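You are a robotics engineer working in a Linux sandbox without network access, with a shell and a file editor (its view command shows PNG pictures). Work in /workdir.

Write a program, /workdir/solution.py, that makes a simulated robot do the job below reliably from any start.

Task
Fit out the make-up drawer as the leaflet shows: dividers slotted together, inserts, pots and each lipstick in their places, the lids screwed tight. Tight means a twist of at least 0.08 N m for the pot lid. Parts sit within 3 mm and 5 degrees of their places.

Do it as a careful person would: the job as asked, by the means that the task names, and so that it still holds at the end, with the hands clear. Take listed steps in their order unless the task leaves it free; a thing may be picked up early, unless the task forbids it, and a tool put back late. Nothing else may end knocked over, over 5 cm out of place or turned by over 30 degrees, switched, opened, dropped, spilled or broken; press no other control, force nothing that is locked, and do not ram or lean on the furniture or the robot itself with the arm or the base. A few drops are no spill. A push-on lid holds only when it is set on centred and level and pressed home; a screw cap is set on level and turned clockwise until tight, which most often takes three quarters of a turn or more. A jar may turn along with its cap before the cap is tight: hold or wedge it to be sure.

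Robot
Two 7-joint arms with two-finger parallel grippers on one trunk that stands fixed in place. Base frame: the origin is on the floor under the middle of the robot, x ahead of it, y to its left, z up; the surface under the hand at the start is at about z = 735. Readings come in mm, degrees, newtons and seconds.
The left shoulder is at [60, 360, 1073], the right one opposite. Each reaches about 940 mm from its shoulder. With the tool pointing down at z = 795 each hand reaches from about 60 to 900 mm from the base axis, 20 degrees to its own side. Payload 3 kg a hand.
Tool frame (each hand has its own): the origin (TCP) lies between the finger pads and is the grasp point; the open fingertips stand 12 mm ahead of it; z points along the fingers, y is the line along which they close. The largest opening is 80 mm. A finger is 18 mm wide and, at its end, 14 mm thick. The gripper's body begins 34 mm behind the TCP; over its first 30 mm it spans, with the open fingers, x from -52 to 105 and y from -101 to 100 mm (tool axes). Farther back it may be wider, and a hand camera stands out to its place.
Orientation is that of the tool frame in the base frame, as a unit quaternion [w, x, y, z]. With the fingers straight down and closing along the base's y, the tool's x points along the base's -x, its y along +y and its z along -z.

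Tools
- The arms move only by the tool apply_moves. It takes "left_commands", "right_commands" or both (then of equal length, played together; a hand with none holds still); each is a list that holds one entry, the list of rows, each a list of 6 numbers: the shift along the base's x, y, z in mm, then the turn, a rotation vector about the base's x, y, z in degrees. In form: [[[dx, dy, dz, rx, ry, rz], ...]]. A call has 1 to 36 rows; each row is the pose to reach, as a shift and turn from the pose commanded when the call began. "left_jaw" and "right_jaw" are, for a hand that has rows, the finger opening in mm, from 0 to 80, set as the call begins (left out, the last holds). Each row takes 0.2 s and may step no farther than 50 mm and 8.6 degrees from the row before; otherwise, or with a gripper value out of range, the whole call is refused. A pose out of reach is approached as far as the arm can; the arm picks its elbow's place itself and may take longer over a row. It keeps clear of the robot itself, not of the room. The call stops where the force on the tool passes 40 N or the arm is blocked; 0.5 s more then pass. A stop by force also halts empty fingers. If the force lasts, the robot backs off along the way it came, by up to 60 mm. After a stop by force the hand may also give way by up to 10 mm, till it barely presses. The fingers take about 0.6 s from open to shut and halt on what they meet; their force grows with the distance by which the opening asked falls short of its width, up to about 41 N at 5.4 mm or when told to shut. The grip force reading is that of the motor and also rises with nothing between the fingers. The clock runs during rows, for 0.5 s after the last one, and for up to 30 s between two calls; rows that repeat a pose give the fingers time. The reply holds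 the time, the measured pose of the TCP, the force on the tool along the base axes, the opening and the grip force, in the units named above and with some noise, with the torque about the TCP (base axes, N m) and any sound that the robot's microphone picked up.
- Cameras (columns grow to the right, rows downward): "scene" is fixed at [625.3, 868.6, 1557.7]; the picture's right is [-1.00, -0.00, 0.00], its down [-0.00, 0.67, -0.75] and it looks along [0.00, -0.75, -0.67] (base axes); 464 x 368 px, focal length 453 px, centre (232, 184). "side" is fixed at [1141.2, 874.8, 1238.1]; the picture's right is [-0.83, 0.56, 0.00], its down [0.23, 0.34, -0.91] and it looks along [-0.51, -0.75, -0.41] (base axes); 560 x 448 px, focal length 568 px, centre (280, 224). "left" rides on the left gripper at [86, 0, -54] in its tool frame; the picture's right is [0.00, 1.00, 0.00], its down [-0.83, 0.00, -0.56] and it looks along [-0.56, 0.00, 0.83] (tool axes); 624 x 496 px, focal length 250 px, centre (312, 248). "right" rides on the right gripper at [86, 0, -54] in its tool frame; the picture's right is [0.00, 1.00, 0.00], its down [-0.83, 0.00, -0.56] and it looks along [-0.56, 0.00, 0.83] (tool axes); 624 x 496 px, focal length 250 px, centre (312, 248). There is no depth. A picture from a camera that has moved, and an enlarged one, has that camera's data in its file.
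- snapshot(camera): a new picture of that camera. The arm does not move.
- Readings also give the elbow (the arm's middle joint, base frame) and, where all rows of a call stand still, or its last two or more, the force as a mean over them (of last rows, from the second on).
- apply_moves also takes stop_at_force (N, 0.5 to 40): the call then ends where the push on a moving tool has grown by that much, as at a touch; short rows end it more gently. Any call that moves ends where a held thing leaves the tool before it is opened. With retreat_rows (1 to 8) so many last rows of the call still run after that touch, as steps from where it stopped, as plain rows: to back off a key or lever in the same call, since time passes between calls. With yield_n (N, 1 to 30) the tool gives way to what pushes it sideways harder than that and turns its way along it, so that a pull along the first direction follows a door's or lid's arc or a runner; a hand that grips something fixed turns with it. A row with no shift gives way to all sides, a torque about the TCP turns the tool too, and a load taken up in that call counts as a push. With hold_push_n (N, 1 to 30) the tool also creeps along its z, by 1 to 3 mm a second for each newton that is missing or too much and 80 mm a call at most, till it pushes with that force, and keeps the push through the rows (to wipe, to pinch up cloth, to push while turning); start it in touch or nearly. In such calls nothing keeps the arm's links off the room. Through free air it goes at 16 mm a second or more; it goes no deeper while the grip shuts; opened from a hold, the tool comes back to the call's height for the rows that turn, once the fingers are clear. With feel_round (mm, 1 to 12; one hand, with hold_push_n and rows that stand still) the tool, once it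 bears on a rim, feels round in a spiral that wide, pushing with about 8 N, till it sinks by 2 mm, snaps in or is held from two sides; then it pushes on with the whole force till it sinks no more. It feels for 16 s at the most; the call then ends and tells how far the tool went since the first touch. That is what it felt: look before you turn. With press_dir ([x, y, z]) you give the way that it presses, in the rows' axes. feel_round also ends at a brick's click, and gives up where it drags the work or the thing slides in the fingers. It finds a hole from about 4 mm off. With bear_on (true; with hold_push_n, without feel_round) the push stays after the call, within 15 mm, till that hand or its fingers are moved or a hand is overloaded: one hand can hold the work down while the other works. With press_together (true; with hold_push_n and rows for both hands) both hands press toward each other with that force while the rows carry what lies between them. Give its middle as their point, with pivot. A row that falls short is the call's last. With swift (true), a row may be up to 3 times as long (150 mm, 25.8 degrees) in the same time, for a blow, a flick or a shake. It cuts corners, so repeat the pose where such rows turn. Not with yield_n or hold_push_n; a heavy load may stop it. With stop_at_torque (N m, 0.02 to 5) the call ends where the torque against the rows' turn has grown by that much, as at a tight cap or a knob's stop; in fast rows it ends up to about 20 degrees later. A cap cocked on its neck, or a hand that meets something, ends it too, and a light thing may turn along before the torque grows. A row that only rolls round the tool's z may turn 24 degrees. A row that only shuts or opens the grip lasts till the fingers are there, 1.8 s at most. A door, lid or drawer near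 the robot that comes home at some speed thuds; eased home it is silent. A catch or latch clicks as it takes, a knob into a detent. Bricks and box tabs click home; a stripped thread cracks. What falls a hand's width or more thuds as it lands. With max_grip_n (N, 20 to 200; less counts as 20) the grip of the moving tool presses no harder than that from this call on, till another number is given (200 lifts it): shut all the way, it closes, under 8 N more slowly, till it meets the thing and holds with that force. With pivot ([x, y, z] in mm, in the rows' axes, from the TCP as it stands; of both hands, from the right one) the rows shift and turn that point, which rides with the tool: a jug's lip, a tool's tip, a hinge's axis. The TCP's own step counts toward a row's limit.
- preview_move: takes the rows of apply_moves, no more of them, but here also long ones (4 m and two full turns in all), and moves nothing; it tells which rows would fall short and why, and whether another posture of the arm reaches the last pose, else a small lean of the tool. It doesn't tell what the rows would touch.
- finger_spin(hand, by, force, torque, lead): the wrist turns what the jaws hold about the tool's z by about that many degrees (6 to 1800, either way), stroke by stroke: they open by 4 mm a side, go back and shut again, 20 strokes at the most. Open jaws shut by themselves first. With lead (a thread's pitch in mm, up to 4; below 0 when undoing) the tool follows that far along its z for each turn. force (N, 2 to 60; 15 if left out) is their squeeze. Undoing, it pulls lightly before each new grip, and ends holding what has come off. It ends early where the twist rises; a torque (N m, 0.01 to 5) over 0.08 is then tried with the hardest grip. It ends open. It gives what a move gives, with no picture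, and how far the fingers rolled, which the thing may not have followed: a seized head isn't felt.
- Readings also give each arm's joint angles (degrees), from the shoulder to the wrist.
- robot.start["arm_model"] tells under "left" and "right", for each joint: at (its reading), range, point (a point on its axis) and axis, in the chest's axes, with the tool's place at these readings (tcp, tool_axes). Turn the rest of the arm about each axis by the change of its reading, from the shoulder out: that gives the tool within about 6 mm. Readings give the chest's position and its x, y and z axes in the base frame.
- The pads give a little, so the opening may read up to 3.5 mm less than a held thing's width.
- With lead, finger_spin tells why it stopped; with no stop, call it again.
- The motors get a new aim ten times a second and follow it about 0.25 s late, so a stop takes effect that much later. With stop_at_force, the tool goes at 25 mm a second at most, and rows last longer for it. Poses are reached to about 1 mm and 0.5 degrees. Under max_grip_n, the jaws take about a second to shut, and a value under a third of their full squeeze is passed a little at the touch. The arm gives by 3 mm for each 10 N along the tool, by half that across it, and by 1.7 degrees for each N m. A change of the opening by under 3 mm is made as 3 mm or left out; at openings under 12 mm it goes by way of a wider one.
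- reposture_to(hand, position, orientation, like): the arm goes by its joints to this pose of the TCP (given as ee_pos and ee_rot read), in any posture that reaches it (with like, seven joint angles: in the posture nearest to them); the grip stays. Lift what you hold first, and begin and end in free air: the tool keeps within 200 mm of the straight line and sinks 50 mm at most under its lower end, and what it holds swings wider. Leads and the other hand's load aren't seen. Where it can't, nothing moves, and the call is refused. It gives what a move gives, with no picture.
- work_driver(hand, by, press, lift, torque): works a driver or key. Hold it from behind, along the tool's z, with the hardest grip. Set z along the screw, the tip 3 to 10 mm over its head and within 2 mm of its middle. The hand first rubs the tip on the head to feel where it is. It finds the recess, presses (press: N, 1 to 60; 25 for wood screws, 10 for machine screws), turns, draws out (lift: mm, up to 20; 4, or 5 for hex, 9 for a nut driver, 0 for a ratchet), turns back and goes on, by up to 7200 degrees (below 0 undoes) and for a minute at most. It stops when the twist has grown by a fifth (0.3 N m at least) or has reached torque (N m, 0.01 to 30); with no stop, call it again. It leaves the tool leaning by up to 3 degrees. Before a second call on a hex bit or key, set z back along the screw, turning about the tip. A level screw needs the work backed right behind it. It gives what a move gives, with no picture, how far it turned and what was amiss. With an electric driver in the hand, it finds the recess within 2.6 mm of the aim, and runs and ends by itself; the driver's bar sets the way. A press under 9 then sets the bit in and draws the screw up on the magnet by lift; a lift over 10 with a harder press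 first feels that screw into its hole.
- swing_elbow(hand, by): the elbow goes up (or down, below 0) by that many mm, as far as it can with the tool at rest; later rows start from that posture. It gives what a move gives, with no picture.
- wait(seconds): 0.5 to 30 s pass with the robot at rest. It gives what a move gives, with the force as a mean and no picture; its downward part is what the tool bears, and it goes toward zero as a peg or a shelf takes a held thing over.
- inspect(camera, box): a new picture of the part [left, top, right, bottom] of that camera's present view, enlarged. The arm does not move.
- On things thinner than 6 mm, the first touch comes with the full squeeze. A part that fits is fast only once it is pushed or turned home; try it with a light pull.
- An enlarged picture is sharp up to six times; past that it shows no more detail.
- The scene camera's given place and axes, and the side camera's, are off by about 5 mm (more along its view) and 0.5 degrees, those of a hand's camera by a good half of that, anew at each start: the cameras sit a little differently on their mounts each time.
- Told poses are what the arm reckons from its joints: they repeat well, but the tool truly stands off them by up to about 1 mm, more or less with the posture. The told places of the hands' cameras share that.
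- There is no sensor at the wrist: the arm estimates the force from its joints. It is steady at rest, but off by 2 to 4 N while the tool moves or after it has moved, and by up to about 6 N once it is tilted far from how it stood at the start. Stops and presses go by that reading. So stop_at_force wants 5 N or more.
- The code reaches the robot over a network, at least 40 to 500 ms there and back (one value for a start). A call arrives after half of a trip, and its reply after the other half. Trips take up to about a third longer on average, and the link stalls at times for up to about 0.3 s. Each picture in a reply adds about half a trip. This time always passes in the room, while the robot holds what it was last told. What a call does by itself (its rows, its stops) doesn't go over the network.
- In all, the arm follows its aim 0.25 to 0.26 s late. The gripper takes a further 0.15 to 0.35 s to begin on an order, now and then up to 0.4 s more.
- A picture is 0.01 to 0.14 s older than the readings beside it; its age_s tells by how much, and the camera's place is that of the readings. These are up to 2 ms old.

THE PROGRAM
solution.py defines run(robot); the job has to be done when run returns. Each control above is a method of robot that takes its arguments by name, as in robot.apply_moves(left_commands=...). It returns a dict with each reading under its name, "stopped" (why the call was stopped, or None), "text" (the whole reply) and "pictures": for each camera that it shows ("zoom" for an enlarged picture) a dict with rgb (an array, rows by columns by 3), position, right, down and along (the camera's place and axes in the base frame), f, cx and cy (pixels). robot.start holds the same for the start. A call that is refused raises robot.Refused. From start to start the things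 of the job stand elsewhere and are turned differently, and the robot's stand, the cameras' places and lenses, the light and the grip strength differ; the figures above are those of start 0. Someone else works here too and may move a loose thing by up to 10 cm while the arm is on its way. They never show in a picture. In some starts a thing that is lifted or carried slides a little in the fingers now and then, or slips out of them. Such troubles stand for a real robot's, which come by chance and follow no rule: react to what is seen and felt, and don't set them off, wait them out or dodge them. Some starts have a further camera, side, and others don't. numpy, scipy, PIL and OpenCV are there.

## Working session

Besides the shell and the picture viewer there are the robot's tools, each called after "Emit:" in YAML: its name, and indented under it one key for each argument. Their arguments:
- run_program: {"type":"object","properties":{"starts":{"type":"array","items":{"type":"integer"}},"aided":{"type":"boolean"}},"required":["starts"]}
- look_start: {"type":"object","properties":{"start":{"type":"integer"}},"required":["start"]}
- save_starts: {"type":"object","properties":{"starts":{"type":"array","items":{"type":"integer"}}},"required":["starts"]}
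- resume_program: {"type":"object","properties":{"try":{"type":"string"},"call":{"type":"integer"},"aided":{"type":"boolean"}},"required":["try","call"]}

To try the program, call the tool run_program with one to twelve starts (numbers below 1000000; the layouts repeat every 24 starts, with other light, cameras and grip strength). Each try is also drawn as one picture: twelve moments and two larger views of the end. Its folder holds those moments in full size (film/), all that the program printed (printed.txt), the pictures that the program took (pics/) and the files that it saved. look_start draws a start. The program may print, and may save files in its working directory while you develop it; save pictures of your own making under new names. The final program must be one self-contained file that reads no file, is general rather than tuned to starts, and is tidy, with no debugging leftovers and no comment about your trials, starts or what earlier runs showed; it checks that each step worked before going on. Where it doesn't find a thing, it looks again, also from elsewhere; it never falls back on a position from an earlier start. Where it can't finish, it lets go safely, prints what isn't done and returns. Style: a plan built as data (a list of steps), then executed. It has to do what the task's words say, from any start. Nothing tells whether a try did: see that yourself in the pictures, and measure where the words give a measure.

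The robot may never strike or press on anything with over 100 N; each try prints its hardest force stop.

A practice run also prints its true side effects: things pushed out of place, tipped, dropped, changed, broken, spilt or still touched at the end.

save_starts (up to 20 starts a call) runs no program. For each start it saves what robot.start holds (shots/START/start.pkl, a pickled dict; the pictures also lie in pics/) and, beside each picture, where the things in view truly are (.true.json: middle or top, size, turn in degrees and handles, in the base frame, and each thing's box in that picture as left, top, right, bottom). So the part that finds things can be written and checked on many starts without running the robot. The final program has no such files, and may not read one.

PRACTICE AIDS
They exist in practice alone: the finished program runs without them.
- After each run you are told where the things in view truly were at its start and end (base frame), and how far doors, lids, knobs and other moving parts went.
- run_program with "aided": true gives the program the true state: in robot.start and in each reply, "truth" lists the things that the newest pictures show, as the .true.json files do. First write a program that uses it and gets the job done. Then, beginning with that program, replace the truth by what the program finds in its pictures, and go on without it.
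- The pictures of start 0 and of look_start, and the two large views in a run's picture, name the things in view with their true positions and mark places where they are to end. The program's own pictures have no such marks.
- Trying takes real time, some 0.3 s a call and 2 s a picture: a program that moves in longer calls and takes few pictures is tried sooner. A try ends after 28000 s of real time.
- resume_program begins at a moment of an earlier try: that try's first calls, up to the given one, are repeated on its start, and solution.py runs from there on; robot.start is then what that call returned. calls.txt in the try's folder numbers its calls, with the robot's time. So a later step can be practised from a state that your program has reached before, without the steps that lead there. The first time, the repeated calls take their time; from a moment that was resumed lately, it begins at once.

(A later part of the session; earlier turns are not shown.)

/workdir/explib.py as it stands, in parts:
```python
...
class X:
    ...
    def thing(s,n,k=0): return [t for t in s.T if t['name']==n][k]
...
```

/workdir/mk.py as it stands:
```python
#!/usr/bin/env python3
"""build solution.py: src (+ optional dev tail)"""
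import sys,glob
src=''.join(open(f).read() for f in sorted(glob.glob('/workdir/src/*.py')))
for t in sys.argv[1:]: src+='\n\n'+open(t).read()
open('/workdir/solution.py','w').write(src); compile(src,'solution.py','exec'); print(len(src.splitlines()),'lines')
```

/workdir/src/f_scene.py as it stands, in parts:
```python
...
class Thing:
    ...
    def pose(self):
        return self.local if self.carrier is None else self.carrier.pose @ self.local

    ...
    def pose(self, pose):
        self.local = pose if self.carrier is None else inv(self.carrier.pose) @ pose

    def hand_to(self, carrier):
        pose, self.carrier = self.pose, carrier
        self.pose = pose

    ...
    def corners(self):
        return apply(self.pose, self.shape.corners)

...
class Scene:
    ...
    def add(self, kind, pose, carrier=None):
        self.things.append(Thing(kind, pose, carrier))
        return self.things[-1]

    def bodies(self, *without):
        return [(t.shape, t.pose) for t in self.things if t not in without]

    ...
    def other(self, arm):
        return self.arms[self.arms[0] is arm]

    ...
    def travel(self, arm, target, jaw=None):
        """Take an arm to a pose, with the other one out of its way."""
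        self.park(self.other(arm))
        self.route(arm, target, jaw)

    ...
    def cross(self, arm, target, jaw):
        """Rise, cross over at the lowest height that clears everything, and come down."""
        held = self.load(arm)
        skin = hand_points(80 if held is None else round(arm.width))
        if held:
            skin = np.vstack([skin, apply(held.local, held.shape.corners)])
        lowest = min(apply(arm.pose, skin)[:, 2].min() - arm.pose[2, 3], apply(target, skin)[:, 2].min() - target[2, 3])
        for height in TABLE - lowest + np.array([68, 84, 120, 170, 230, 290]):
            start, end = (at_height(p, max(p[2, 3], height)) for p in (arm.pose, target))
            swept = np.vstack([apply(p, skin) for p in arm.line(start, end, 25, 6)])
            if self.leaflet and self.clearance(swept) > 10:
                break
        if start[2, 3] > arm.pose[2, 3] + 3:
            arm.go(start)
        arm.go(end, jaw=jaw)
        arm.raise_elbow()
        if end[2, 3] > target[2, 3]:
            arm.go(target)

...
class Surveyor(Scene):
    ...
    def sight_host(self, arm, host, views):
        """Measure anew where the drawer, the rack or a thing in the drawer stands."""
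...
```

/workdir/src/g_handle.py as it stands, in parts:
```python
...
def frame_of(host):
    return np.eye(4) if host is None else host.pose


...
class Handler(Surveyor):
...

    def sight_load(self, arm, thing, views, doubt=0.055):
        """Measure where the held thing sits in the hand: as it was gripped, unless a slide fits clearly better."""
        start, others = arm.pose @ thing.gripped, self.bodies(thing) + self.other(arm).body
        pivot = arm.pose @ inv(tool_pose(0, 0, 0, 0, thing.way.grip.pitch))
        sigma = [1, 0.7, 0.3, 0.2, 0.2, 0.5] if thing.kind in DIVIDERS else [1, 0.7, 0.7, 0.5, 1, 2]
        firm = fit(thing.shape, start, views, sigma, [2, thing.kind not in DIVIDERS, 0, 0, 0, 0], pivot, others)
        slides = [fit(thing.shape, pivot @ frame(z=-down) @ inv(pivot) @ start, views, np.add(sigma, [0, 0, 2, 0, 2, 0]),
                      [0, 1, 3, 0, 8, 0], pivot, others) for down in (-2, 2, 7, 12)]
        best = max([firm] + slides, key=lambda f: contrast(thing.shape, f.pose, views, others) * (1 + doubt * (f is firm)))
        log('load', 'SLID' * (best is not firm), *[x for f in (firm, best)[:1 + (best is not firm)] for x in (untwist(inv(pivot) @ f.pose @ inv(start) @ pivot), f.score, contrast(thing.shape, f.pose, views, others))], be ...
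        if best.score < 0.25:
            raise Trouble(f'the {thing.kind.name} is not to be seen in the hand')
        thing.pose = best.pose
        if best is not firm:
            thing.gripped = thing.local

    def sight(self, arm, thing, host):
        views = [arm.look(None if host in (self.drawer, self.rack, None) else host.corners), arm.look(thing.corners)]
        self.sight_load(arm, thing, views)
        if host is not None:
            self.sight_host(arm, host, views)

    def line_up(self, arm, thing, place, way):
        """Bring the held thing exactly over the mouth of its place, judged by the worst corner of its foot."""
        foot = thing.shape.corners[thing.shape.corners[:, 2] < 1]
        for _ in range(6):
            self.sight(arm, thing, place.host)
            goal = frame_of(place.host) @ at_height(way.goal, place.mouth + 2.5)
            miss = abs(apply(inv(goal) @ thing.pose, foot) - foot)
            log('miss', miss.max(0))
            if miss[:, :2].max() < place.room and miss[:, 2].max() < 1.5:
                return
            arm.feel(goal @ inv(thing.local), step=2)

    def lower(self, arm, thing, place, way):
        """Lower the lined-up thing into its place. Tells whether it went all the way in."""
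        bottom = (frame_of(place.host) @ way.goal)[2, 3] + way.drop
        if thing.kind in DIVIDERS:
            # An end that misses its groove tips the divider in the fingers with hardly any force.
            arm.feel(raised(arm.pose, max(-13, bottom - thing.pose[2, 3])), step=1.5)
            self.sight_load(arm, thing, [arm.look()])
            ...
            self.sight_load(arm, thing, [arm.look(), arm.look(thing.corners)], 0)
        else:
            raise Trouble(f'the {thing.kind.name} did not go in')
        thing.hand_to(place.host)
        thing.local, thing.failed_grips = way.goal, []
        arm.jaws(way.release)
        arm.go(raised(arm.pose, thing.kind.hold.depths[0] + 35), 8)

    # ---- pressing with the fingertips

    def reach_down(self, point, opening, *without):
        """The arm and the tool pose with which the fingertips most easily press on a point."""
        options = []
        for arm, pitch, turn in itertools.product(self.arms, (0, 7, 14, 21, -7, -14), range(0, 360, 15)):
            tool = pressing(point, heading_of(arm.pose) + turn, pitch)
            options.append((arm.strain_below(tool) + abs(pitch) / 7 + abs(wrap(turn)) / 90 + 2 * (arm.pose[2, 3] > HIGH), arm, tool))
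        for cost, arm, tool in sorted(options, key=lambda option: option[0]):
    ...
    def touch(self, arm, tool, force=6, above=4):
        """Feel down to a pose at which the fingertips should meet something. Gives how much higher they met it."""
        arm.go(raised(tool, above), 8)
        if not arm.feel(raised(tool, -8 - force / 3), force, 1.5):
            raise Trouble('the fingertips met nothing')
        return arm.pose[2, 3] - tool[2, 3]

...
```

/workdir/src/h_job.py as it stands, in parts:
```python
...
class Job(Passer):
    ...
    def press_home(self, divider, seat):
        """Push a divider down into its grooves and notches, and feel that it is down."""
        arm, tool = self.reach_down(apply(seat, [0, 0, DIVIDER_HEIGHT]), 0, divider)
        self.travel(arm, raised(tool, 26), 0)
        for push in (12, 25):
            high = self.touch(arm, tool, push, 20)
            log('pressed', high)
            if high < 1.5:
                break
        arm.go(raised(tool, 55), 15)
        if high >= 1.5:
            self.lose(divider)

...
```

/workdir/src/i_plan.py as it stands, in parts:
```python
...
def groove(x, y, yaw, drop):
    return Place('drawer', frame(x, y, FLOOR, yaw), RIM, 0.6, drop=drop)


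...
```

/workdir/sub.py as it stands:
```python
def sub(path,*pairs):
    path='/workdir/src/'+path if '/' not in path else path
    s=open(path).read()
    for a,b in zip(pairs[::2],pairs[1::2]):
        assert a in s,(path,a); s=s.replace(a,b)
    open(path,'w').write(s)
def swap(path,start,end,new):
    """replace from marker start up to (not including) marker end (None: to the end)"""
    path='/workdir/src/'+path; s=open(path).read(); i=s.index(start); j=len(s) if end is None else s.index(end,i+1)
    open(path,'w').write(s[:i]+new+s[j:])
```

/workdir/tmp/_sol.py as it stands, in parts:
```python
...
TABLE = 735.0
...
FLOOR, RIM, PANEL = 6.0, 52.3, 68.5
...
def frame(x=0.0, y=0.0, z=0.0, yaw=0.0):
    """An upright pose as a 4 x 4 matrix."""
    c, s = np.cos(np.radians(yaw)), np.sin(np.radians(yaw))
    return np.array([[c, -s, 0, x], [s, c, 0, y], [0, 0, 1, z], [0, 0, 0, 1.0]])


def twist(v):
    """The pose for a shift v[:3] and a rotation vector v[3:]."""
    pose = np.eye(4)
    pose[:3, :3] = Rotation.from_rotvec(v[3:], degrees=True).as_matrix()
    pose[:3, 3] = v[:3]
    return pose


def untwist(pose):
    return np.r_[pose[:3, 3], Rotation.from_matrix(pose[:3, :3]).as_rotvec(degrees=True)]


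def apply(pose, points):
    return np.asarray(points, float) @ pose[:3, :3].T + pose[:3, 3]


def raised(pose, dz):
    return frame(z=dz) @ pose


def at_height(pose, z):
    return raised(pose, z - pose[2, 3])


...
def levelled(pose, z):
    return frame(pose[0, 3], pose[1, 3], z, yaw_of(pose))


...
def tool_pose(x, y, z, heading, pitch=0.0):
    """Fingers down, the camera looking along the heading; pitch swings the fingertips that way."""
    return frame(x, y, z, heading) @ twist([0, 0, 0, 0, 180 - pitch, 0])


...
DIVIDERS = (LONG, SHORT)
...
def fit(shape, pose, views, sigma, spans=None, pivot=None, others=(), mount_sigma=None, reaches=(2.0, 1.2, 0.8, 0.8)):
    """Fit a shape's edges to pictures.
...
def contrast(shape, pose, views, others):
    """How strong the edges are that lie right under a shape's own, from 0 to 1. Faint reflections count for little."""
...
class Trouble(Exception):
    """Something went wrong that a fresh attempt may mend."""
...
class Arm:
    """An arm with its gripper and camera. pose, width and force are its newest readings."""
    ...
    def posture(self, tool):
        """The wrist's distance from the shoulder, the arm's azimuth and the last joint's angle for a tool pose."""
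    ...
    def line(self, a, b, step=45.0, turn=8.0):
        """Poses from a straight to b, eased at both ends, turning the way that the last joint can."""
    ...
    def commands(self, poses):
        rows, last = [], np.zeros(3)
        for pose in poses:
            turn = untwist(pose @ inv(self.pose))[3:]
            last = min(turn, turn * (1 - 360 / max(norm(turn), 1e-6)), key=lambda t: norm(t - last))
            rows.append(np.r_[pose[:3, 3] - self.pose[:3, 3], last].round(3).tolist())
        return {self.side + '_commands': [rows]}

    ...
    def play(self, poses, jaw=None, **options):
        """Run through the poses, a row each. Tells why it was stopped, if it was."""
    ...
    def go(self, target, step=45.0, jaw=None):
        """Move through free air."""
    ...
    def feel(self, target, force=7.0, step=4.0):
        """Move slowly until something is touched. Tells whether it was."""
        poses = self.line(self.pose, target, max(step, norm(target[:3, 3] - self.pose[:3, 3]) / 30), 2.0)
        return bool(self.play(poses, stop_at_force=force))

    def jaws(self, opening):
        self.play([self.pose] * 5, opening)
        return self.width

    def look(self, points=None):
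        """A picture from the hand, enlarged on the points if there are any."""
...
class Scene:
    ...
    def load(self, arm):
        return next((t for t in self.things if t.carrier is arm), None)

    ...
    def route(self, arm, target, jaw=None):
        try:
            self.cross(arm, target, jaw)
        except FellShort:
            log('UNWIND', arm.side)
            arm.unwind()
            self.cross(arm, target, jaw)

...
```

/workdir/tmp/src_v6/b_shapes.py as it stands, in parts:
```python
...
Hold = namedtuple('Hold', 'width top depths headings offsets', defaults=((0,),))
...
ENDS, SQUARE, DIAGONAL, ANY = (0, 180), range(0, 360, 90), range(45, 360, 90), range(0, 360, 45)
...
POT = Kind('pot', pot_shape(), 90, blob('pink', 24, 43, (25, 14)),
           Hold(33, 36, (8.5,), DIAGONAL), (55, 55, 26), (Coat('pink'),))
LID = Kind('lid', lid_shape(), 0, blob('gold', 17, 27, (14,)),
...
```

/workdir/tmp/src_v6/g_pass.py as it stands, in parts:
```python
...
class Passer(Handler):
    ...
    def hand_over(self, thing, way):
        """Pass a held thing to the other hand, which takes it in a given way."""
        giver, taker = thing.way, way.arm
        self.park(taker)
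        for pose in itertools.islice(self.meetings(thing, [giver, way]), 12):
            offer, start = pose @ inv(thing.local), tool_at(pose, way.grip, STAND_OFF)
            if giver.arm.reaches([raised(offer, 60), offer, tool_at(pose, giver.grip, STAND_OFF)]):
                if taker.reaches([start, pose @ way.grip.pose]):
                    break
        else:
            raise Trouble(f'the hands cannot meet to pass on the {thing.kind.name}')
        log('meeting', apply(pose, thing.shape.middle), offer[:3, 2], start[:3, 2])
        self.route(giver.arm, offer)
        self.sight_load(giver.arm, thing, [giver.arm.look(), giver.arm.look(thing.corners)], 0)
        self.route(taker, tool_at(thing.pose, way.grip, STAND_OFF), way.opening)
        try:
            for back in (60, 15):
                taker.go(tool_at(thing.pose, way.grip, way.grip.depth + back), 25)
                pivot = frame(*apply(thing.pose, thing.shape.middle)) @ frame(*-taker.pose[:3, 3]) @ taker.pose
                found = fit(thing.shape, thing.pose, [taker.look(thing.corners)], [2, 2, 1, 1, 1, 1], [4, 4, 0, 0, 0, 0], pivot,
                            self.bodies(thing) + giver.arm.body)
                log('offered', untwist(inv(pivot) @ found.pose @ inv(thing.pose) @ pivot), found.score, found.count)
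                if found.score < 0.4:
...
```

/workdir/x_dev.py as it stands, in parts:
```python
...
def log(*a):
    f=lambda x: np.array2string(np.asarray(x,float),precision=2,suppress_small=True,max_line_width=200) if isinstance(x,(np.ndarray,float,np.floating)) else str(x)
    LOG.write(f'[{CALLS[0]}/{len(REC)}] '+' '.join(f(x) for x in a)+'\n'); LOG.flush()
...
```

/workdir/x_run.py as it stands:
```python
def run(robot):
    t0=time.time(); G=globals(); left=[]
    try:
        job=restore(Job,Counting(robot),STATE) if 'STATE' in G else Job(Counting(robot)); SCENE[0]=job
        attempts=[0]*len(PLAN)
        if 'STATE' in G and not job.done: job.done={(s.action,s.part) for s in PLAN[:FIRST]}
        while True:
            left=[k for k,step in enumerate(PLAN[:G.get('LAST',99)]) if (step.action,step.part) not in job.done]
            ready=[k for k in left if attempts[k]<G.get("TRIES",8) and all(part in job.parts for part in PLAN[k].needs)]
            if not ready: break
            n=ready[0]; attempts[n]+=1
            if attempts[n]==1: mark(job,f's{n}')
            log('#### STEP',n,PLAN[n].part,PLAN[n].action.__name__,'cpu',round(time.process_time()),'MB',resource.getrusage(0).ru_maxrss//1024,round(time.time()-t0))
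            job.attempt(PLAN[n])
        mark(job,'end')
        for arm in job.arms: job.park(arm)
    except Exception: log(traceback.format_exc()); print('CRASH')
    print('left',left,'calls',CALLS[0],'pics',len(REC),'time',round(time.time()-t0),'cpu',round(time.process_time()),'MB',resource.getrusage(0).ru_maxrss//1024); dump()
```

```bash
cd /workdir; cp -r src tmp/src_v7; python3 - <<'E'
from sub import *
swap('g_handle.py','    def sight_load(self','    # ---- pressing with the fingertips','''    def sight_load(self, arm, thing, views, doubt=0.055):
        """Measure where the held thing sits in the hand: as it was gripped, unless a slide fits better by more than the doubt."""
        start, others = arm.pose @ thing.gripped, self.bodies(thing) + self.other(arm).body
        pivot = arm.pose @ inv(tool_pose(0, 0, 0, 0, thing.way.grip.pitch))
        sigma, spans = ([1, 0.7, 0.3, 0.2, 0.2, 0.5], [3, 0]) if thing.kind in DIVIDERS else ([1, 0.7, 0.7, 0.5, 1, 2], [2, 1])
        firm = fit(thing.shape, start, views, sigma, spans + [0, 0, 0, 0], pivot, others)
        slides = [fit(thing.shape, pivot @ frame(z=-down) @ inv(pivot) @ start, views, np.add(sigma, [0, 0, 2, 0, 2, 0]),
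                      [0, 1, 3, 0, 8, 0], pivot, others) for down in (-2, 2, 7, 12) if doubt < 1]
        best = max([firm] + slides, key=lambda f: contrast(thing.shape, f.pose, views, others) * (1 + doubt * (f is firm)))
        log('load', 'SLID' * (best is not firm), *[x for f in (firm, best)[:1 + (best is not firm)] for x in (untwist(inv(pivot) @ f.pose @ inv(start) @ pivot), f.score, contrast(thing.shape, f.pose, views, others))], best.count, arm.width)
        if best.score < 0.25:
            raise Trouble(f'the {thing.kind.name} is not to be seen in the hand')
        thing.pose = best.pose
        if best is not firm:
            thing.gripped = thing.local

    def sight(self, arm, thing, host):
        """Measure the held thing and its host. A divider is seen edge-on, so over the drawer its tilt is felt instead."""
        views = [arm.look(None if host in (self.drawer, self.rack, None) else host.corners), arm.look(thing.corners)]
        self.sight_load(arm, thing, views, 1 if thing.kind in DIVIDERS and host is self.drawer else 0.055)
        if host is not None:
            self.sight_host(arm, host, views)

    def level_on_rim(self, arm, thing, way, shifts):
        """Let a held divider bear on the rim beside its grooves, which sets it level in the fingers and tells its height.

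        Shifted along its length first, it finds the rim with its lower end however much it is tilted."""
        for shift in shifts + [0]:
            tool = self.drawer.pose @ at_height(way.goal, RIM) @ frame(shift, 8) @ inv(thing.local)
            arm.go(at_height(arm.pose, tool[2, 3] + 35), 8)
            arm.go(raised(tool, 35))
            touched = arm.feel(raised(tool, 0 if shift else -10), step=1.5)
        log('rim', touched, arm.pose[2, 3] - tool[2, 3], arm.force)
        if not touched:
            raise Trouble(f'the {thing.kind.name} did not meet the rim')
        thing.pose = self.drawer.pose @ levelled(inv(self.drawer.pose) @ thing.pose, RIM)
        thing.gripped = thing.local
        arm.go(raised(arm.pose, 6), 3)

    def line_up(self, arm, thing, place, way):
        """Bring the held thing exactly over the mouth of its place, judged by the worst corner of its foot."""
        foot = thing.shape.corners[thing.shape.corners[:, 2] < 1]
        for _ in range(6):
            self.sight(arm, thing, place.host)
            goal = frame_of(place.host) @ at_height(way.goal, place.mouth + 2.5)
            miss = abs(apply(inv(goal) @ thing.pose, foot) - foot)
            log('miss', miss.max(0), untwist(inv(goal) @ thing.pose))
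            if miss[:, :2].max() < place.room and miss[:, 2].max() < 1.5:
                return
            # The arm cannot turn by less than half a degree, and a small shift sideways comes true only as it sinks.
            turn = untwist(goal @ inv(thing.pose))[3:]
            tool = twist([*goal[:3, 3], *turn * (abs(turn) > 0.26)]) @ frame(*-thing.pose[:3, 3]) @ arm.pose
            arm.play(arm.line(arm.pose, raised(tool, 5), 3, 2)[-28:] + [raised(tool, dz) for dz in (4, 2.5, 1, 0)], stop_at_force=7)

    def lower(self, arm, thing, place, way):
        """Lower the lined-up thing into its place. Tells whether it went all the way in."""
        bottom = (frame_of(place.host) @ way.goal)[2, 3] + way.drop
        arm.feel(raised(arm.pose, bottom - thing.pose[2, 3] - 3 * (way.drop == 0)), step=1.5)
        log('down', thing.pose[2, 3] - bottom, untwist(inv(frame_of(place.host) @ way.goal) @ thing.pose), arm.force)
        return thing.pose[2, 3] < bottom + (5 if thing.kind in DIVIDERS else 2.5)

    def put(self, thing, place, way):
        arm, grooves = way.arm, thing.kind in DIVIDERS and place.host is self.drawer
        gate = frame(*place.aside) @ at_height(way.goal, place.mouth + 2.5)
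        above = frame_of(place.host) @ gate
        self.travel(arm, at_height(above, max(TABLE + 72, above[2, 3] + 20 + 12 * grooves)) @ inv(thing.local))
        if place.host and place.host.carrier:
            self.sight_host(arm, place.host.carrier, [arm.look()])
        self.sight(arm, thing, place.host)
        if not grooves:
            arm.go(at_height(frame_of(place.host) @ gate, thing.pose[2, 3]) @ inv(thing.local))
            if arm.feel(frame_of(place.host) @ gate @ inv(thing.local)):
                raise Trouble(f'the {thing.kind.name} met something on its way down')
        for again in (False, True, True, True):
            if grooves:
                self.level_on_rim(arm, thing, way, [5, -5] * again)
            elif again:
                self.sight_load(arm, thing, [arm.look(), arm.look(thing.corners)], 0)
            self.line_up(arm, thing, place, way)
            start = arm.pose
            if self.lower(arm, thing, place, way):
                break
            log('RETRY')
            arm.go(raised(start, 3), 4)
        else:
            raise Trouble(f'the {thing.kind.name} did not go in')
        thing.hand_to(place.host)
        thing.local, thing.failed_grips = way.goal, []
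        arm.jaws(way.release)
        arm.go(raised(arm.pose, thing.kind.hold.depths[0] + 35), 8)

''')
sub('h_job.py','''        self.travel(arm, raised(tool, 26), 0)
        for push in (12, 25):
            high = self.touch(arm, tool, push, 20)
            log('pressed', high)
            if high < 1.5:
                break
''','''        self.travel(arm, raised(tool, 55), 0)
        high = self.touch(arm, tool, 12, 55)
        log('pressed', high)
        if 1.5 <= high < 19:
            high = self.touch(arm, tool, 25, high + 5)
            log('pressed', high)
''')
sub('i_plan.py','RIM, 0.6, drop','RIM, 0.7, drop')
sub('f_scene.py','np.array([68, 84, 120, 170, 230, 290])','np.array([84, 120, 170, 230, 290])')
E
grep -n "TROUBLE" runs/047_start23/log.txt | cut -c1-150; awk -F'[][/]' '$2>=340 && $2<=560' runs/047_start23/log.txt | grep -vE "watch|host " | cut -c1-230 | head -50
```

```text
209:[361/141] TROUBLE red lipstick something slipped out of the left hand
221:[411/149] TROUBLE red lipstick the hands cannot meet to pass on the red lipstick
234:[468/157] TROUBLE red lipstick the hands cannot meet to pass on the red lipstick
246:[524/165] TROUBLE red lipstick the hands cannot meet to pass on the red lipstick
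258:[580/173] TROUBLE red lipstick the hands cannot meet to pass on the red lipstick
294:[660/197] TROUBLE orange lipstick something slipped out of the left hand
[340/132] load  [-0.22  0.3  -0.02 -0.28  0.19  0.17] 0.88 0.64 642 56.6
[344/134] load  [-0.37  0.3  -0.15 -0.06  0.04  0.36] 0.88 0.65 642 56.6
[344/134] miss [0.8  1.68 0.42]
[347/136] load  [-0.41  0.35 -0.19  0.01  0.02  0.43] 0.88 0.66 642 56.6
[347/136] miss [0.21 0.04 0.29]
[348/136] down 0.16 [-0.6  -0.26 12.16 -0.13  0.45 -0.04] [-1.   0.2  0.5]
[352/138] check lipstick stand [ 0.12 -0.56  0.62 -0.29  0.02 -0.65] 0.98 578
[352/138] == mark s9
[352/138] #### STEP 9 red lipstick fit_in cpu 54 MB 334 413
[353/138] way red lipstick left cost 0.08 at [ 0.   0.  43.3] pitch 0 stretch [357, 655] 30 24 0.
[355/139] relook red lipstick [ 0.58 -0.88 -0.    0.   -0.    3.69] 0.95 129
[358/141] relook red lipstick [-0.7   0.3   0.   -0.   -0.   -3.73] 0.96 159
[359/141] grip red lipstick [-0.42  0.18  0.1   0.21 -0.1  -0.23]
[361/141]    stopped: stopped in row 6 (left hand): the held thing left the tool; the commanded pose is now the measured one
[361/141] TROUBLE red lipstick something slipped out of the left hand
[363/141] LET GO red lipstick [480.59 252.69  25.2 ]
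[364/141] #### STEP 9 red lipstick fit_in cpu 55 MB 334 421
[373/144] sought red lipstick 0.82 482 tilt 91 lean 2 [ 14.97 -19.26   9.63] in drawer [  45.68 -220.28    8.8 ] in rack [-115.89 -332.07    9.21]
[375/144] way red lipstick right cost 0. at [ 6.8  0.  10. ] pitch 1 stretch [663] 31. None None
[375/144] chain 3.85 [('right', array([1., 0., 0.]), array([ 7.,  0., 10.]), 0), ('left', array([0., 0., 1.]), array([-0.,  0., 44.]), 7)]
[378/145] relook red lipstick [ 1.36  1.67  0.23  0.57 -2.53  0.08] 0.88 124
[381/147] relook red lipstick [-1.62 -0.78  0.24 -0.84  2.99  5.02] 0.89 159
[383/147] grip red lipstick [ 0.28  0.06  0.35 -0.05 -0.35  0.13]
[387/149] load SLID [-0.75 -0.16 -0.6   0.01  0.99 -0.29] 0.91 0.63 [-0.67 -0.16 -0.48  0.06  2.47 -0.26] 0.83 0.63 184 16.3
[411/149] TROUBLE red lipstick the hands cannot meet to pass on the red lipstick
[417/149] LET GO red lipstick [479.48 250.96  12.22]
[418/149] #### STEP 9 red lipstick fit_in cpu 63 MB 368 459
[421/149] elbow right [-124.9 -428.  1334.1] [ -95.1 -341.9 1359.9]
[430/152] sought red lipstick 0.72 475 tilt 90 lean 0 [-0.41  1.5   8.11] in drawer [  44.94 -220.57    7.28] in rack [-116.27 -331.37    7.68]
[432/152] way red lipstick right cost 0. at [-0.  -6.8 10. ] pitch 0 stretch [661] 26. None None
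[432/152] chain 4.32 [('right', array([ 0., -1.,  0.]), array([-0., -7., 10.]), 0), ('left', array([0., 0., 1.]), array([ 0.,  0., 44.]), 7)]
[435/153] relook red lipstick [ 1.57 -1.89 -0.26 -1.77  0.33 -0.45] 0.84 122
[438/155] relook red lipstick [-0.58  0.27 -0.09  1.29  0.47  4.7 ] 0.88 159
[440/155] grip red lipstick [ 0.56 -0.18 -0.08  0.16  0.03  0.05]
[444/157] load  [-0.39 -0.12 -0.44 -0.   -0.2  -0.47] 0.9 0.62 184 16.3
[468/157] TROUBLE red lipstick the hands cannot meet to pass on the red lipstick
[474/157] LET GO red lipstick [478.5  251.79   9.26]
[475/157] #### STEP 9 red lipstick fit_in cpu 71 MB 395 495
[486/160] sought red lipstick 0.71 475 tilt 90 lean 0 [ 0.14 -0.01  8.11] in drawer [  44.98 -220.37    7.28] in rack [-116.07 -331.39    7.68]
[488/160] way red lipstick right cost 0. at [ 6.8  0.  10. ] pitch 0 stretch [662] 26. None None
[488/160] chain 4.33 [('right', array([1., 0., 0.]), array([ 7.,  0., 10.]), 0), ('left', array([0., 0., 1.]), array([-0.,  0., 44.]), 7)]
[491/161] relook red lipstick [ 1.81  1.8  -0.59 -0.22  0.05 -0.82] 0.91 127
[494/163] relook red lipstick [-0.09 -0.75  0.28 -0.39 -0.72  5.47] 0.89 159
[496/163] grip red lipstick [-0.11  0.07 -0.12 -0.14  0.15 -0.1 ]
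[500/165] load  [-0.59 -0.27 -0.6   0.09  0.37 -0.16] 0.93 0.62 184 16.3
[524/165] TROUBLE red lipstick the hands cannot meet to pass on the red lipstick
[530/165] LET GO red lipstick [477.76 251.36   9.17]
[531/165] #### STEP 9 red lipstick fit_in cpu 79 MB 408 533
[542/168] sought red lipstick 0.76 476 tilt 90 lean 0 [-0.42  0.36  8.11] in drawer [  45.95 -221.29    7.27] in rack [-116.88 -332.46    7.68]
[544/168] way red lipstick right cost 0. at [-0.  -6.8 10. ] pitch 0 stretch [661] 26. None None
```

```bash
cd /workdir; cat > mkpic.py <<'E'
"""mkpic.py run pic call first last [tails]: like mkres, with the state known at a picture"""
import sys,pickle,base64,subprocess
run,pic,call,first,last=sys.argv[1:6]
st=pickle.load(open(f'/workdir/runs/{run}/rec.pkl','rb'))['rec'][int(pic)]['state']
open('/workdir/tmp/_state.py','w').write(f'STATE=pickle.loads(base64.b64decode({base64.b64encode(pickle.dumps(st))!r}))\nCALLS[0]={call}\nFIRST={first}\nLAST={last}\n')
subprocess.run(['python3','/workdir/mk.py','/workdir/x_dev.py','/workdir/tmp/_state.py']+sys.argv[6:]+['/workdir/x_run.py'])
E
cat > tmp/prev.py <<'E'
TRIES=1
def reaches(self, waypoints):
    poses = [p for a, b in zip([self.pose] + waypoints, waypoints) for p in self.line(a, b, 2000, 120)]
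    t=self.robot.preview_move(**self.commands(poses[:36]))['text']
    ok='every row is in reach' in t
    if not ok: log('PREVIEW',self.side,len(poses),[np.round(self.posture(w)).tolist() for w in waypoints],waypoints[0][:3,3],waypoints[0][:3,2],waypoints[0][:3,0],t[:600])
    return ok
Arm.reaches=reaches
E
python3 mkpic.py 047_start23 144 373 9 10 tmp/prev.py
```

```text
2293 lines
```

Emit:
resume_program:
  try: "047_start23"
  call: 373

```text
start 23: the program ran to its end; ended at 539 s after 52 calls; force stops 0; side effects: none; picture: runs/050_start23/film.png
truly, at the start (base frame, mm): make-up drawer middle [674.0, 134.0, 769.0], turned -132.0 degrees; long divider middle [872.0, 412.0, 759.0], turned -49.0 degrees; long divider middle [846.0, 389.0, 759.0], turned -49.0 degrees; short divider middle [820.0, 366.0, 759.0], turned -49.0 degrees; short divider middle [794.0, 343.0, 759.0], turned -49.0 degrees; short divider middle [767.0, 320.0, 759.0], turned -49.0 degrees; lipstick stand middle [593.0, -97.0, 755.0], turned 142.0 degrees; ring pad middle [511.0, -60.0, 755.0], turned -120.0 degrees; pin caddy middle [464.0, 43.0, 754.0], turned -41.0 degrees; red lipstick middle [481.0, 253.0, 760.0], turned -48.0 degrees; orange lipstick middle [365.0, 83.0, 760.0], turned 76.0 degrees; black lipstick middle [561.0, 255.0, 760.0], turned -20.0 degrees; blue lipstick middle [333.0, 111.0, 760.0], turned 63.0 degrees; square pot middle [336.0, 29.0, 753.0], turned -133.0 degrees; square pot middle [363.0, -60.0, 753.0], turned 28.0 degrees; square pot middle [437.0, -123.0, 753.0], turned 175.0 degrees
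truly, at the end (base frame, mm): make-up drawer middle [674.0, 134.0, 769.0], turned -132.0 degrees; long divider middle [666.0, 141.0, 755.0], turned -132.0 degrees; long divider middle [714.0, 98.0, 755.0], turned -132.0 degrees; short divider middle [733.0, 167.0, 755.0], turned -42.0 degrees; short divider middle [647.0, 72.0, 755.0], turned -42.0 degrees; short divider middle [690.0, 120.0, 755.0], turned -42.0 degrees; lipstick stand middle [759.0, 101.0, 761.0], turned -133.0 degrees; ring pad middle [668.0, 96.0, 761.0], turned -132.0 degrees; pin caddy middle [664.0, 188.0, 760.0], turned 48.0 degrees; red lipstick middle [496.0, 231.0, 743.0], turned -47.0 degrees; orange lipstick middle [365.0, 83.0, 760.0], turned 76.0 degrees; black lipstick middle [561.0, 255.0, 760.0], turned -20.0 degrees; blue lipstick middle [333.0, 111.0, 760.0], turned 63.0 degrees; square pot middle [336.0, 29.0, 753.0], turned -133.0 degrees; square pot middle [363.0, -60.0, 753.0], turned 28.0 degrees; square pot middle [437.0, -123.0, 753.0], turned 175.0 degrees
red lipstick: the hands cannot meet to pass on the red lipstick
left [9] calls 425 pics 5 time 25 cpu 4 MB 131
```

```bash
cd /workdir; d=$(ls -d runs/* | tail -1); echo $d; grep -E "PREVIEW|chain|meeting|TROUBLE" $d/log.txt | cut -c1-700 | head -8
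```

```text
runs/050_start23
[379/0] chain 3.85 [('right', array([1., 0., 0.]), array([ 7.,  0., 10.]), 0), ('left', array([0., 0., 1.]), array([-0.,  0., 44.]), 7)]
[394/5] PREVIEW left 6 [[381.0, 7.0, -142.0], [365.0, -13.0, -122.0]] [468.68 239.26 989.57] [-0.24 -0.87 -0.44] [ 0.84  0.05 -0.55] left hand would fall short: row 3, 4, 5, 6 (row 3: the arm would meet the other arm; short by 31.0 mm and 15.0 degrees; no clear posture reaches the last pose from here)
[396/5] PREVIEW left 6 [[372.0, 10.0, -145.0], [322.0, -9.0, -126.0]] [430.38 277.56 983.56] [-0.33 -0.78 -0.54] [ 0.72  0.16 -0.67] left hand would fall short: row 4, 5, 6 (row 4: the arm would meet the other arm; short by 43.0 mm and 25.0 degrees; no clear posture reaches the last pose from here)
[398/5] PREVIEW left 6 [[429.0, 9.0, -144.0], [380.0, -8.0, -127.0]] [490.38 277.56 983.56] [-0.33 -0.78 -0.54] [ 0.72  0.16 -0.67] left hand would fall short: row 3, 4, 5, 6 (row 3: the arm would meet the other arm; short by 4.0 mm and 2.0 degrees; no clear posture reaches the last pose from here)
[400/5] PREVIEW left 6 [[397.0, 15.0, -150.0], [356.0, -6.0, -129.0]] [468.68 299.26 989.57] [-0.24 -0.87 -0.44] [ 0.84  0.05 -0.55] left hand would fall short: row 4, 5, 6 (row 4: the arm would meet the other arm; short by 31.0 mm and 20.0 degrees; no clear posture reaches the last pose from here)
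[402/5] PREVIEW left 6 [[453.0, 13.0, -148.0], [417.0, -5.0, -130.0]] [528.68 299.26 974.57] [-0.24 -0.87 -0.44] [ 0.84  0.05 -0.55] left hand would fall short: row 5, 6 (row 5: the arm would meet the other arm; short by 79.0 mm and 0.0 degrees; no clear posture reaches the last pose from here)
[404/5] PREVIEW left 6 [[445.0, 16.0, -151.0], [380.0, -1.0, -134.0]] [490.38 337.56 968.56] [-0.33 -0.78 -0.54] [ 0.72  0.16 -0.67] left hand would fall short: row 5, 6 (row 5: the arm would meet the other arm; short by 86.0 mm and 0.0 degrees; no clear posture reaches the last pose from here)
[406/5] PREVIEW left 6 [[473.0, 3.0, -138.0], [411.0, -11.0, -124.0]] [515.73 252.2  968.8 ] [-0.44 -0.67 -0.6 ] [ 0.59  0.29 -0.75] left hand would fall short: row 3, 4, 5, 6 (row 3: the arm would meet the other arm; short by 17.0 mm and 7.0 degrees; no clear posture reaches the last pose from here)
```

```bash
cd /workdir; python3 - <<'E'
from sub import *
sub('g_pass.py','''                if taker.reaches([start, pose @ way.grip.pose]):
''','''                self.route(giver.arm, offer)
                if taker.reaches([start, pose @ way.grip.pose]):
''','''        self.route(giver.arm, offer)
        self.sight_load(giver.arm''','''        self.sight_load(giver.arm''')
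E
awk -F'[][/]' '$2>=478 && $2<=506' runs/047_start34/log.txt | cut -c1-200; sed -n 494,503p runs/047_start34/calls.txt; echo; awk '/#### STEP/{on=($4==8)} on' runs/047_start28/log.txt | cut -c1-200 | head -50
```

```text
[478/186] host drawer [-0.02 -0.07  0.2  -0.   -0.03 -0.04] 0.95 577
[478/186] check pot [ 0.53  0.78  0.64 -0.33 -0.47  0.69] 0.78 486
[478/186] == mark s14
[478/186] #### STEP 14 back right pot fit_in cpu 62 MB 332 534
[479/186] way pot left cost 1.11 at [ 0.  -0.  39.8] pitch 0 stretch [515, 674] 47 36. 0.
[481/187] relook pot [-0.09  1.65 -0.   -0.   -0.    0.44] 0.97 249
[482/188]   watch [('pot', 0.54, 182), ('lid', 0.93, 74)]
[484/189] relook pot [-0.29 -0.12 -0.    0.    0.    0.01] 0.99 249
[485/189] grip pot [-0.14  0.4   0.3   0.12  0.34  0.06]
[491/191] load  [-0.13  0.39  0.17 -0.06 -0.32 -0.02] 0.94 0.6 390 30.8
[491/191] host drawer [-0.58 -0.03 -0.24 -0.07 -0.06 -0.01] 0.92 827
[495/193] load  [-0.17  0.36  0.09  0.08 -0.22  0.04] 0.94 0.59 336 30.8
[495/193] host drawer [-0.08 -0.11  0.07 -0.07 -0.02  0.03] 0.91 619
[495/193] miss [3.01 3.12 0.4 ]
[498/195] load  [-0.14  0.41  0.17  0.07 -0.14  0.  ] 0.96 0.58 308 30.8
[498/195] host drawer [-0.02  0.12 -0.05 -0.11  0.01  0.02] 0.95 662
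[498/195] miss [0.45 0.33 0.2 ]
[499/195] down 0.25 [-1.13 -0.45  0.25  0.03  0.23 -0.07] [-1.   0.6  2.2]
[500/195]    stopped: stopped in row 1 (left hand): the force on the tool passed its limit at 40 N (the readings are from after the stop); the commanded pose is now the measured one
[503/197] host drawer [ 0.43  1.27  0.34 -0.04  0.02  0.19] 0.86 840
[503/197] check pot [ 0.35 -0.96 -0.42 -0.04 -0.22  0.09] 0.98 260
[503/197] == mark s15
[503/197] #### STEP 15 front left pot fit_in cpu 64 MB 332 570
[504/197] way pot left cost 0.59 at [ 0.   0.  39.8] pitch 0 stretch [410, 625] 47 36. 0.
[506/198] relook pot [ 0.43  0.86 -0.    0.   -0.   -0.47] 0.96 249
494 699.2 s snapshot
495 699.4 s inspect
496 701.3 s apply_moves
497 701.4 s snapshot
498 701.6 s inspect
499 707.5 s apply_moves
500 708.5 s apply_moves
501 710.7 s apply_moves
502 710.8 s snapshot
503 711.0 s inspect

[337/128] #### STEP 8 lipstick stand fit_in cpu 55 MB 338 411
[339/128] way lipstick stand right cost 4.14 at [ 0.  -0.  30.3] pitch 0 stretch [577, 483] 71 65 0.
[339/128] relay to [481.73   8.88] 9.8 56
[341/129] relook lipstick stand [-0.29  0.64 -0.   -0.    0.    0.01] 0.95 349
[342/130]   watch [('pot', 0.9, 101)]
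[344/131] relook lipstick stand [-0.32  0.09 -0.   -0.    0.    0.03] 0.96 348
[345/131] grip lipstick stand [ 0.27  0.25  0.4  -0.14  0.08 -0.27]
[352/133] load  [-0.31  2.08 -0.61  0.03 -0.13 -0.13] 0.89 0.66 664 57.
[353/133]   short right [-0.23 -0.02 -0.1 ] [ 2.27 -2.51 -0.41]
[357/135] load SLID [-0.59 -2.1  -0.22  0.15 -0.26  0.11] 0.67 0.41 [-0.52  2.14 -0.26  0.18 -0.25  0.08] 0.95 0.64 664 57.
[357/135] miss [0.27 3.19 0.39]
[360/137] load  [ 0.03  0.04  0.06  0.01 -0.02  0.03] 0.96 0.65 664 57.
[360/137] miss [0.39 0.52 0.2 ]
[361/137] down -0.3 [ 0.94 -3.29 -0.3  -0.17  0.09  0.14] [0.9 1.2 2.6]
[363/137]   short right [-0. -0. -0.] [-1.3 -0.4 -2.7]
[367/137] way lipstick stand left cost 6.65 at [-0.  -0.  30.3] pitch 0 stretch [472, 669] 71 65 12.
[370/138] relook lipstick stand [ 0.97 -0.42 -0.    0.   -0.    0.17] 0.92 345
[371/139]   watch [('pot', 0.73, 179), ('pot', 0.87, 249), ('pot', 0.8, 64), ('red lipstick', 0.55, 164), ('blue lipstick', 0.77, 159), ('black lipstick', 0.74, 89)]
[373/140] relook lipstick stand [-2.97  5.61 -0.    0.   -0.   -1.74] 0.22 344
[373/140] TROUBLE lipstick stand not where it was: lipstick stand
[374/140] #### STEP 8 lipstick stand fit_in cpu 89 MB 338 490
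[384/143]   watch [('pot', 0.73, 567), ('pot', 0.78, 711), ('pot', 0.79, 543), ('red lipstick', 0.78, 379), ('blue lipstick', 0.72, 460), ('black lipstick', 0.73, 479), ('lid', 0.76, 42)]
[384/143] sought lipstick stand 0.81 1151 tilt 0 lean 0 [ 13.19 -58.73  19.85] in drawer [231.11 -16.36  19.26] in rack [-145.21 -466.09   19.15]
[385/143] way lipstick stand left cost 5.26 at [-0.  -0.  30.3] pitch 0 stretch [520, 669] 71 65 12.
[388/144] relook lipstick stand [-0.54  0.79  0.    0.   -0.    0.21] 0.92 344
[389/145]   watch [('pot', 0.71, 221), ('pot', 0.78, 186)]
[391/146] relook lipstick stand [-0.04 -0.01  0.    0.   -0.    0.06] 0.92 344
[392/146] grip lipstick stand [ 0.24  0.01 -0.1  -0.13  0.3   0.08]
[399/148] load  [-0.98  0.2   0.52 -0.06  0.05 -0.05] 0.88 0.63 642 57.
[399/148] host drawer [-0.37 -0.06  0.27 -0.19 -0.11 -0.07] 0.85 972
[403/150] load  [-0.9   0.19  0.44 -0.08  0.03 -0.03] 0.88 0.63 642 57.
[403/150] host drawer [ 0.04  0.19  0.69 -0.25 -0.15 -0.01] 0.89 701
[403/150] miss [0.1  2.14 0.12]
[406/152] load  [-0.89  0.23  0.47  0.01  0.22  0.02] 0.92 0.62 642 57.
[406/152] host drawer [-0.12  0.09  0.6  -0.27 -0.13 -0.04] 0.89 698
[406/152] miss [0.38 0.38 0.83]
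[407/152] down -0.16 [-0.26  0.01 11.84  0.25  0.35  0.16] [ 1.2 -0.5  0.4]
[411/154] host drawer [-0.01 -0.09  0.25 -0.25 -0.13  0.03] 0.85 1163
[411/154] check lipstick stand [ 0.42 -0.11  0.65 -0.37  0.02  0.02] 0.9 580
[411/154] == mark s9
```

```bash
cd /workdir; python3 - <<'E'
from sub import *
sub('b_shapes.py','Hold(33, 36, (8.5,), DIAGONAL)','Hold(32, 36, (8.5,), DIAGONAL)')
E
echo "LAST=6" > tmp/last.py; python3 mk.py x_dev.py tmp/last.py x_run.py
```

```text
2280 lines
```

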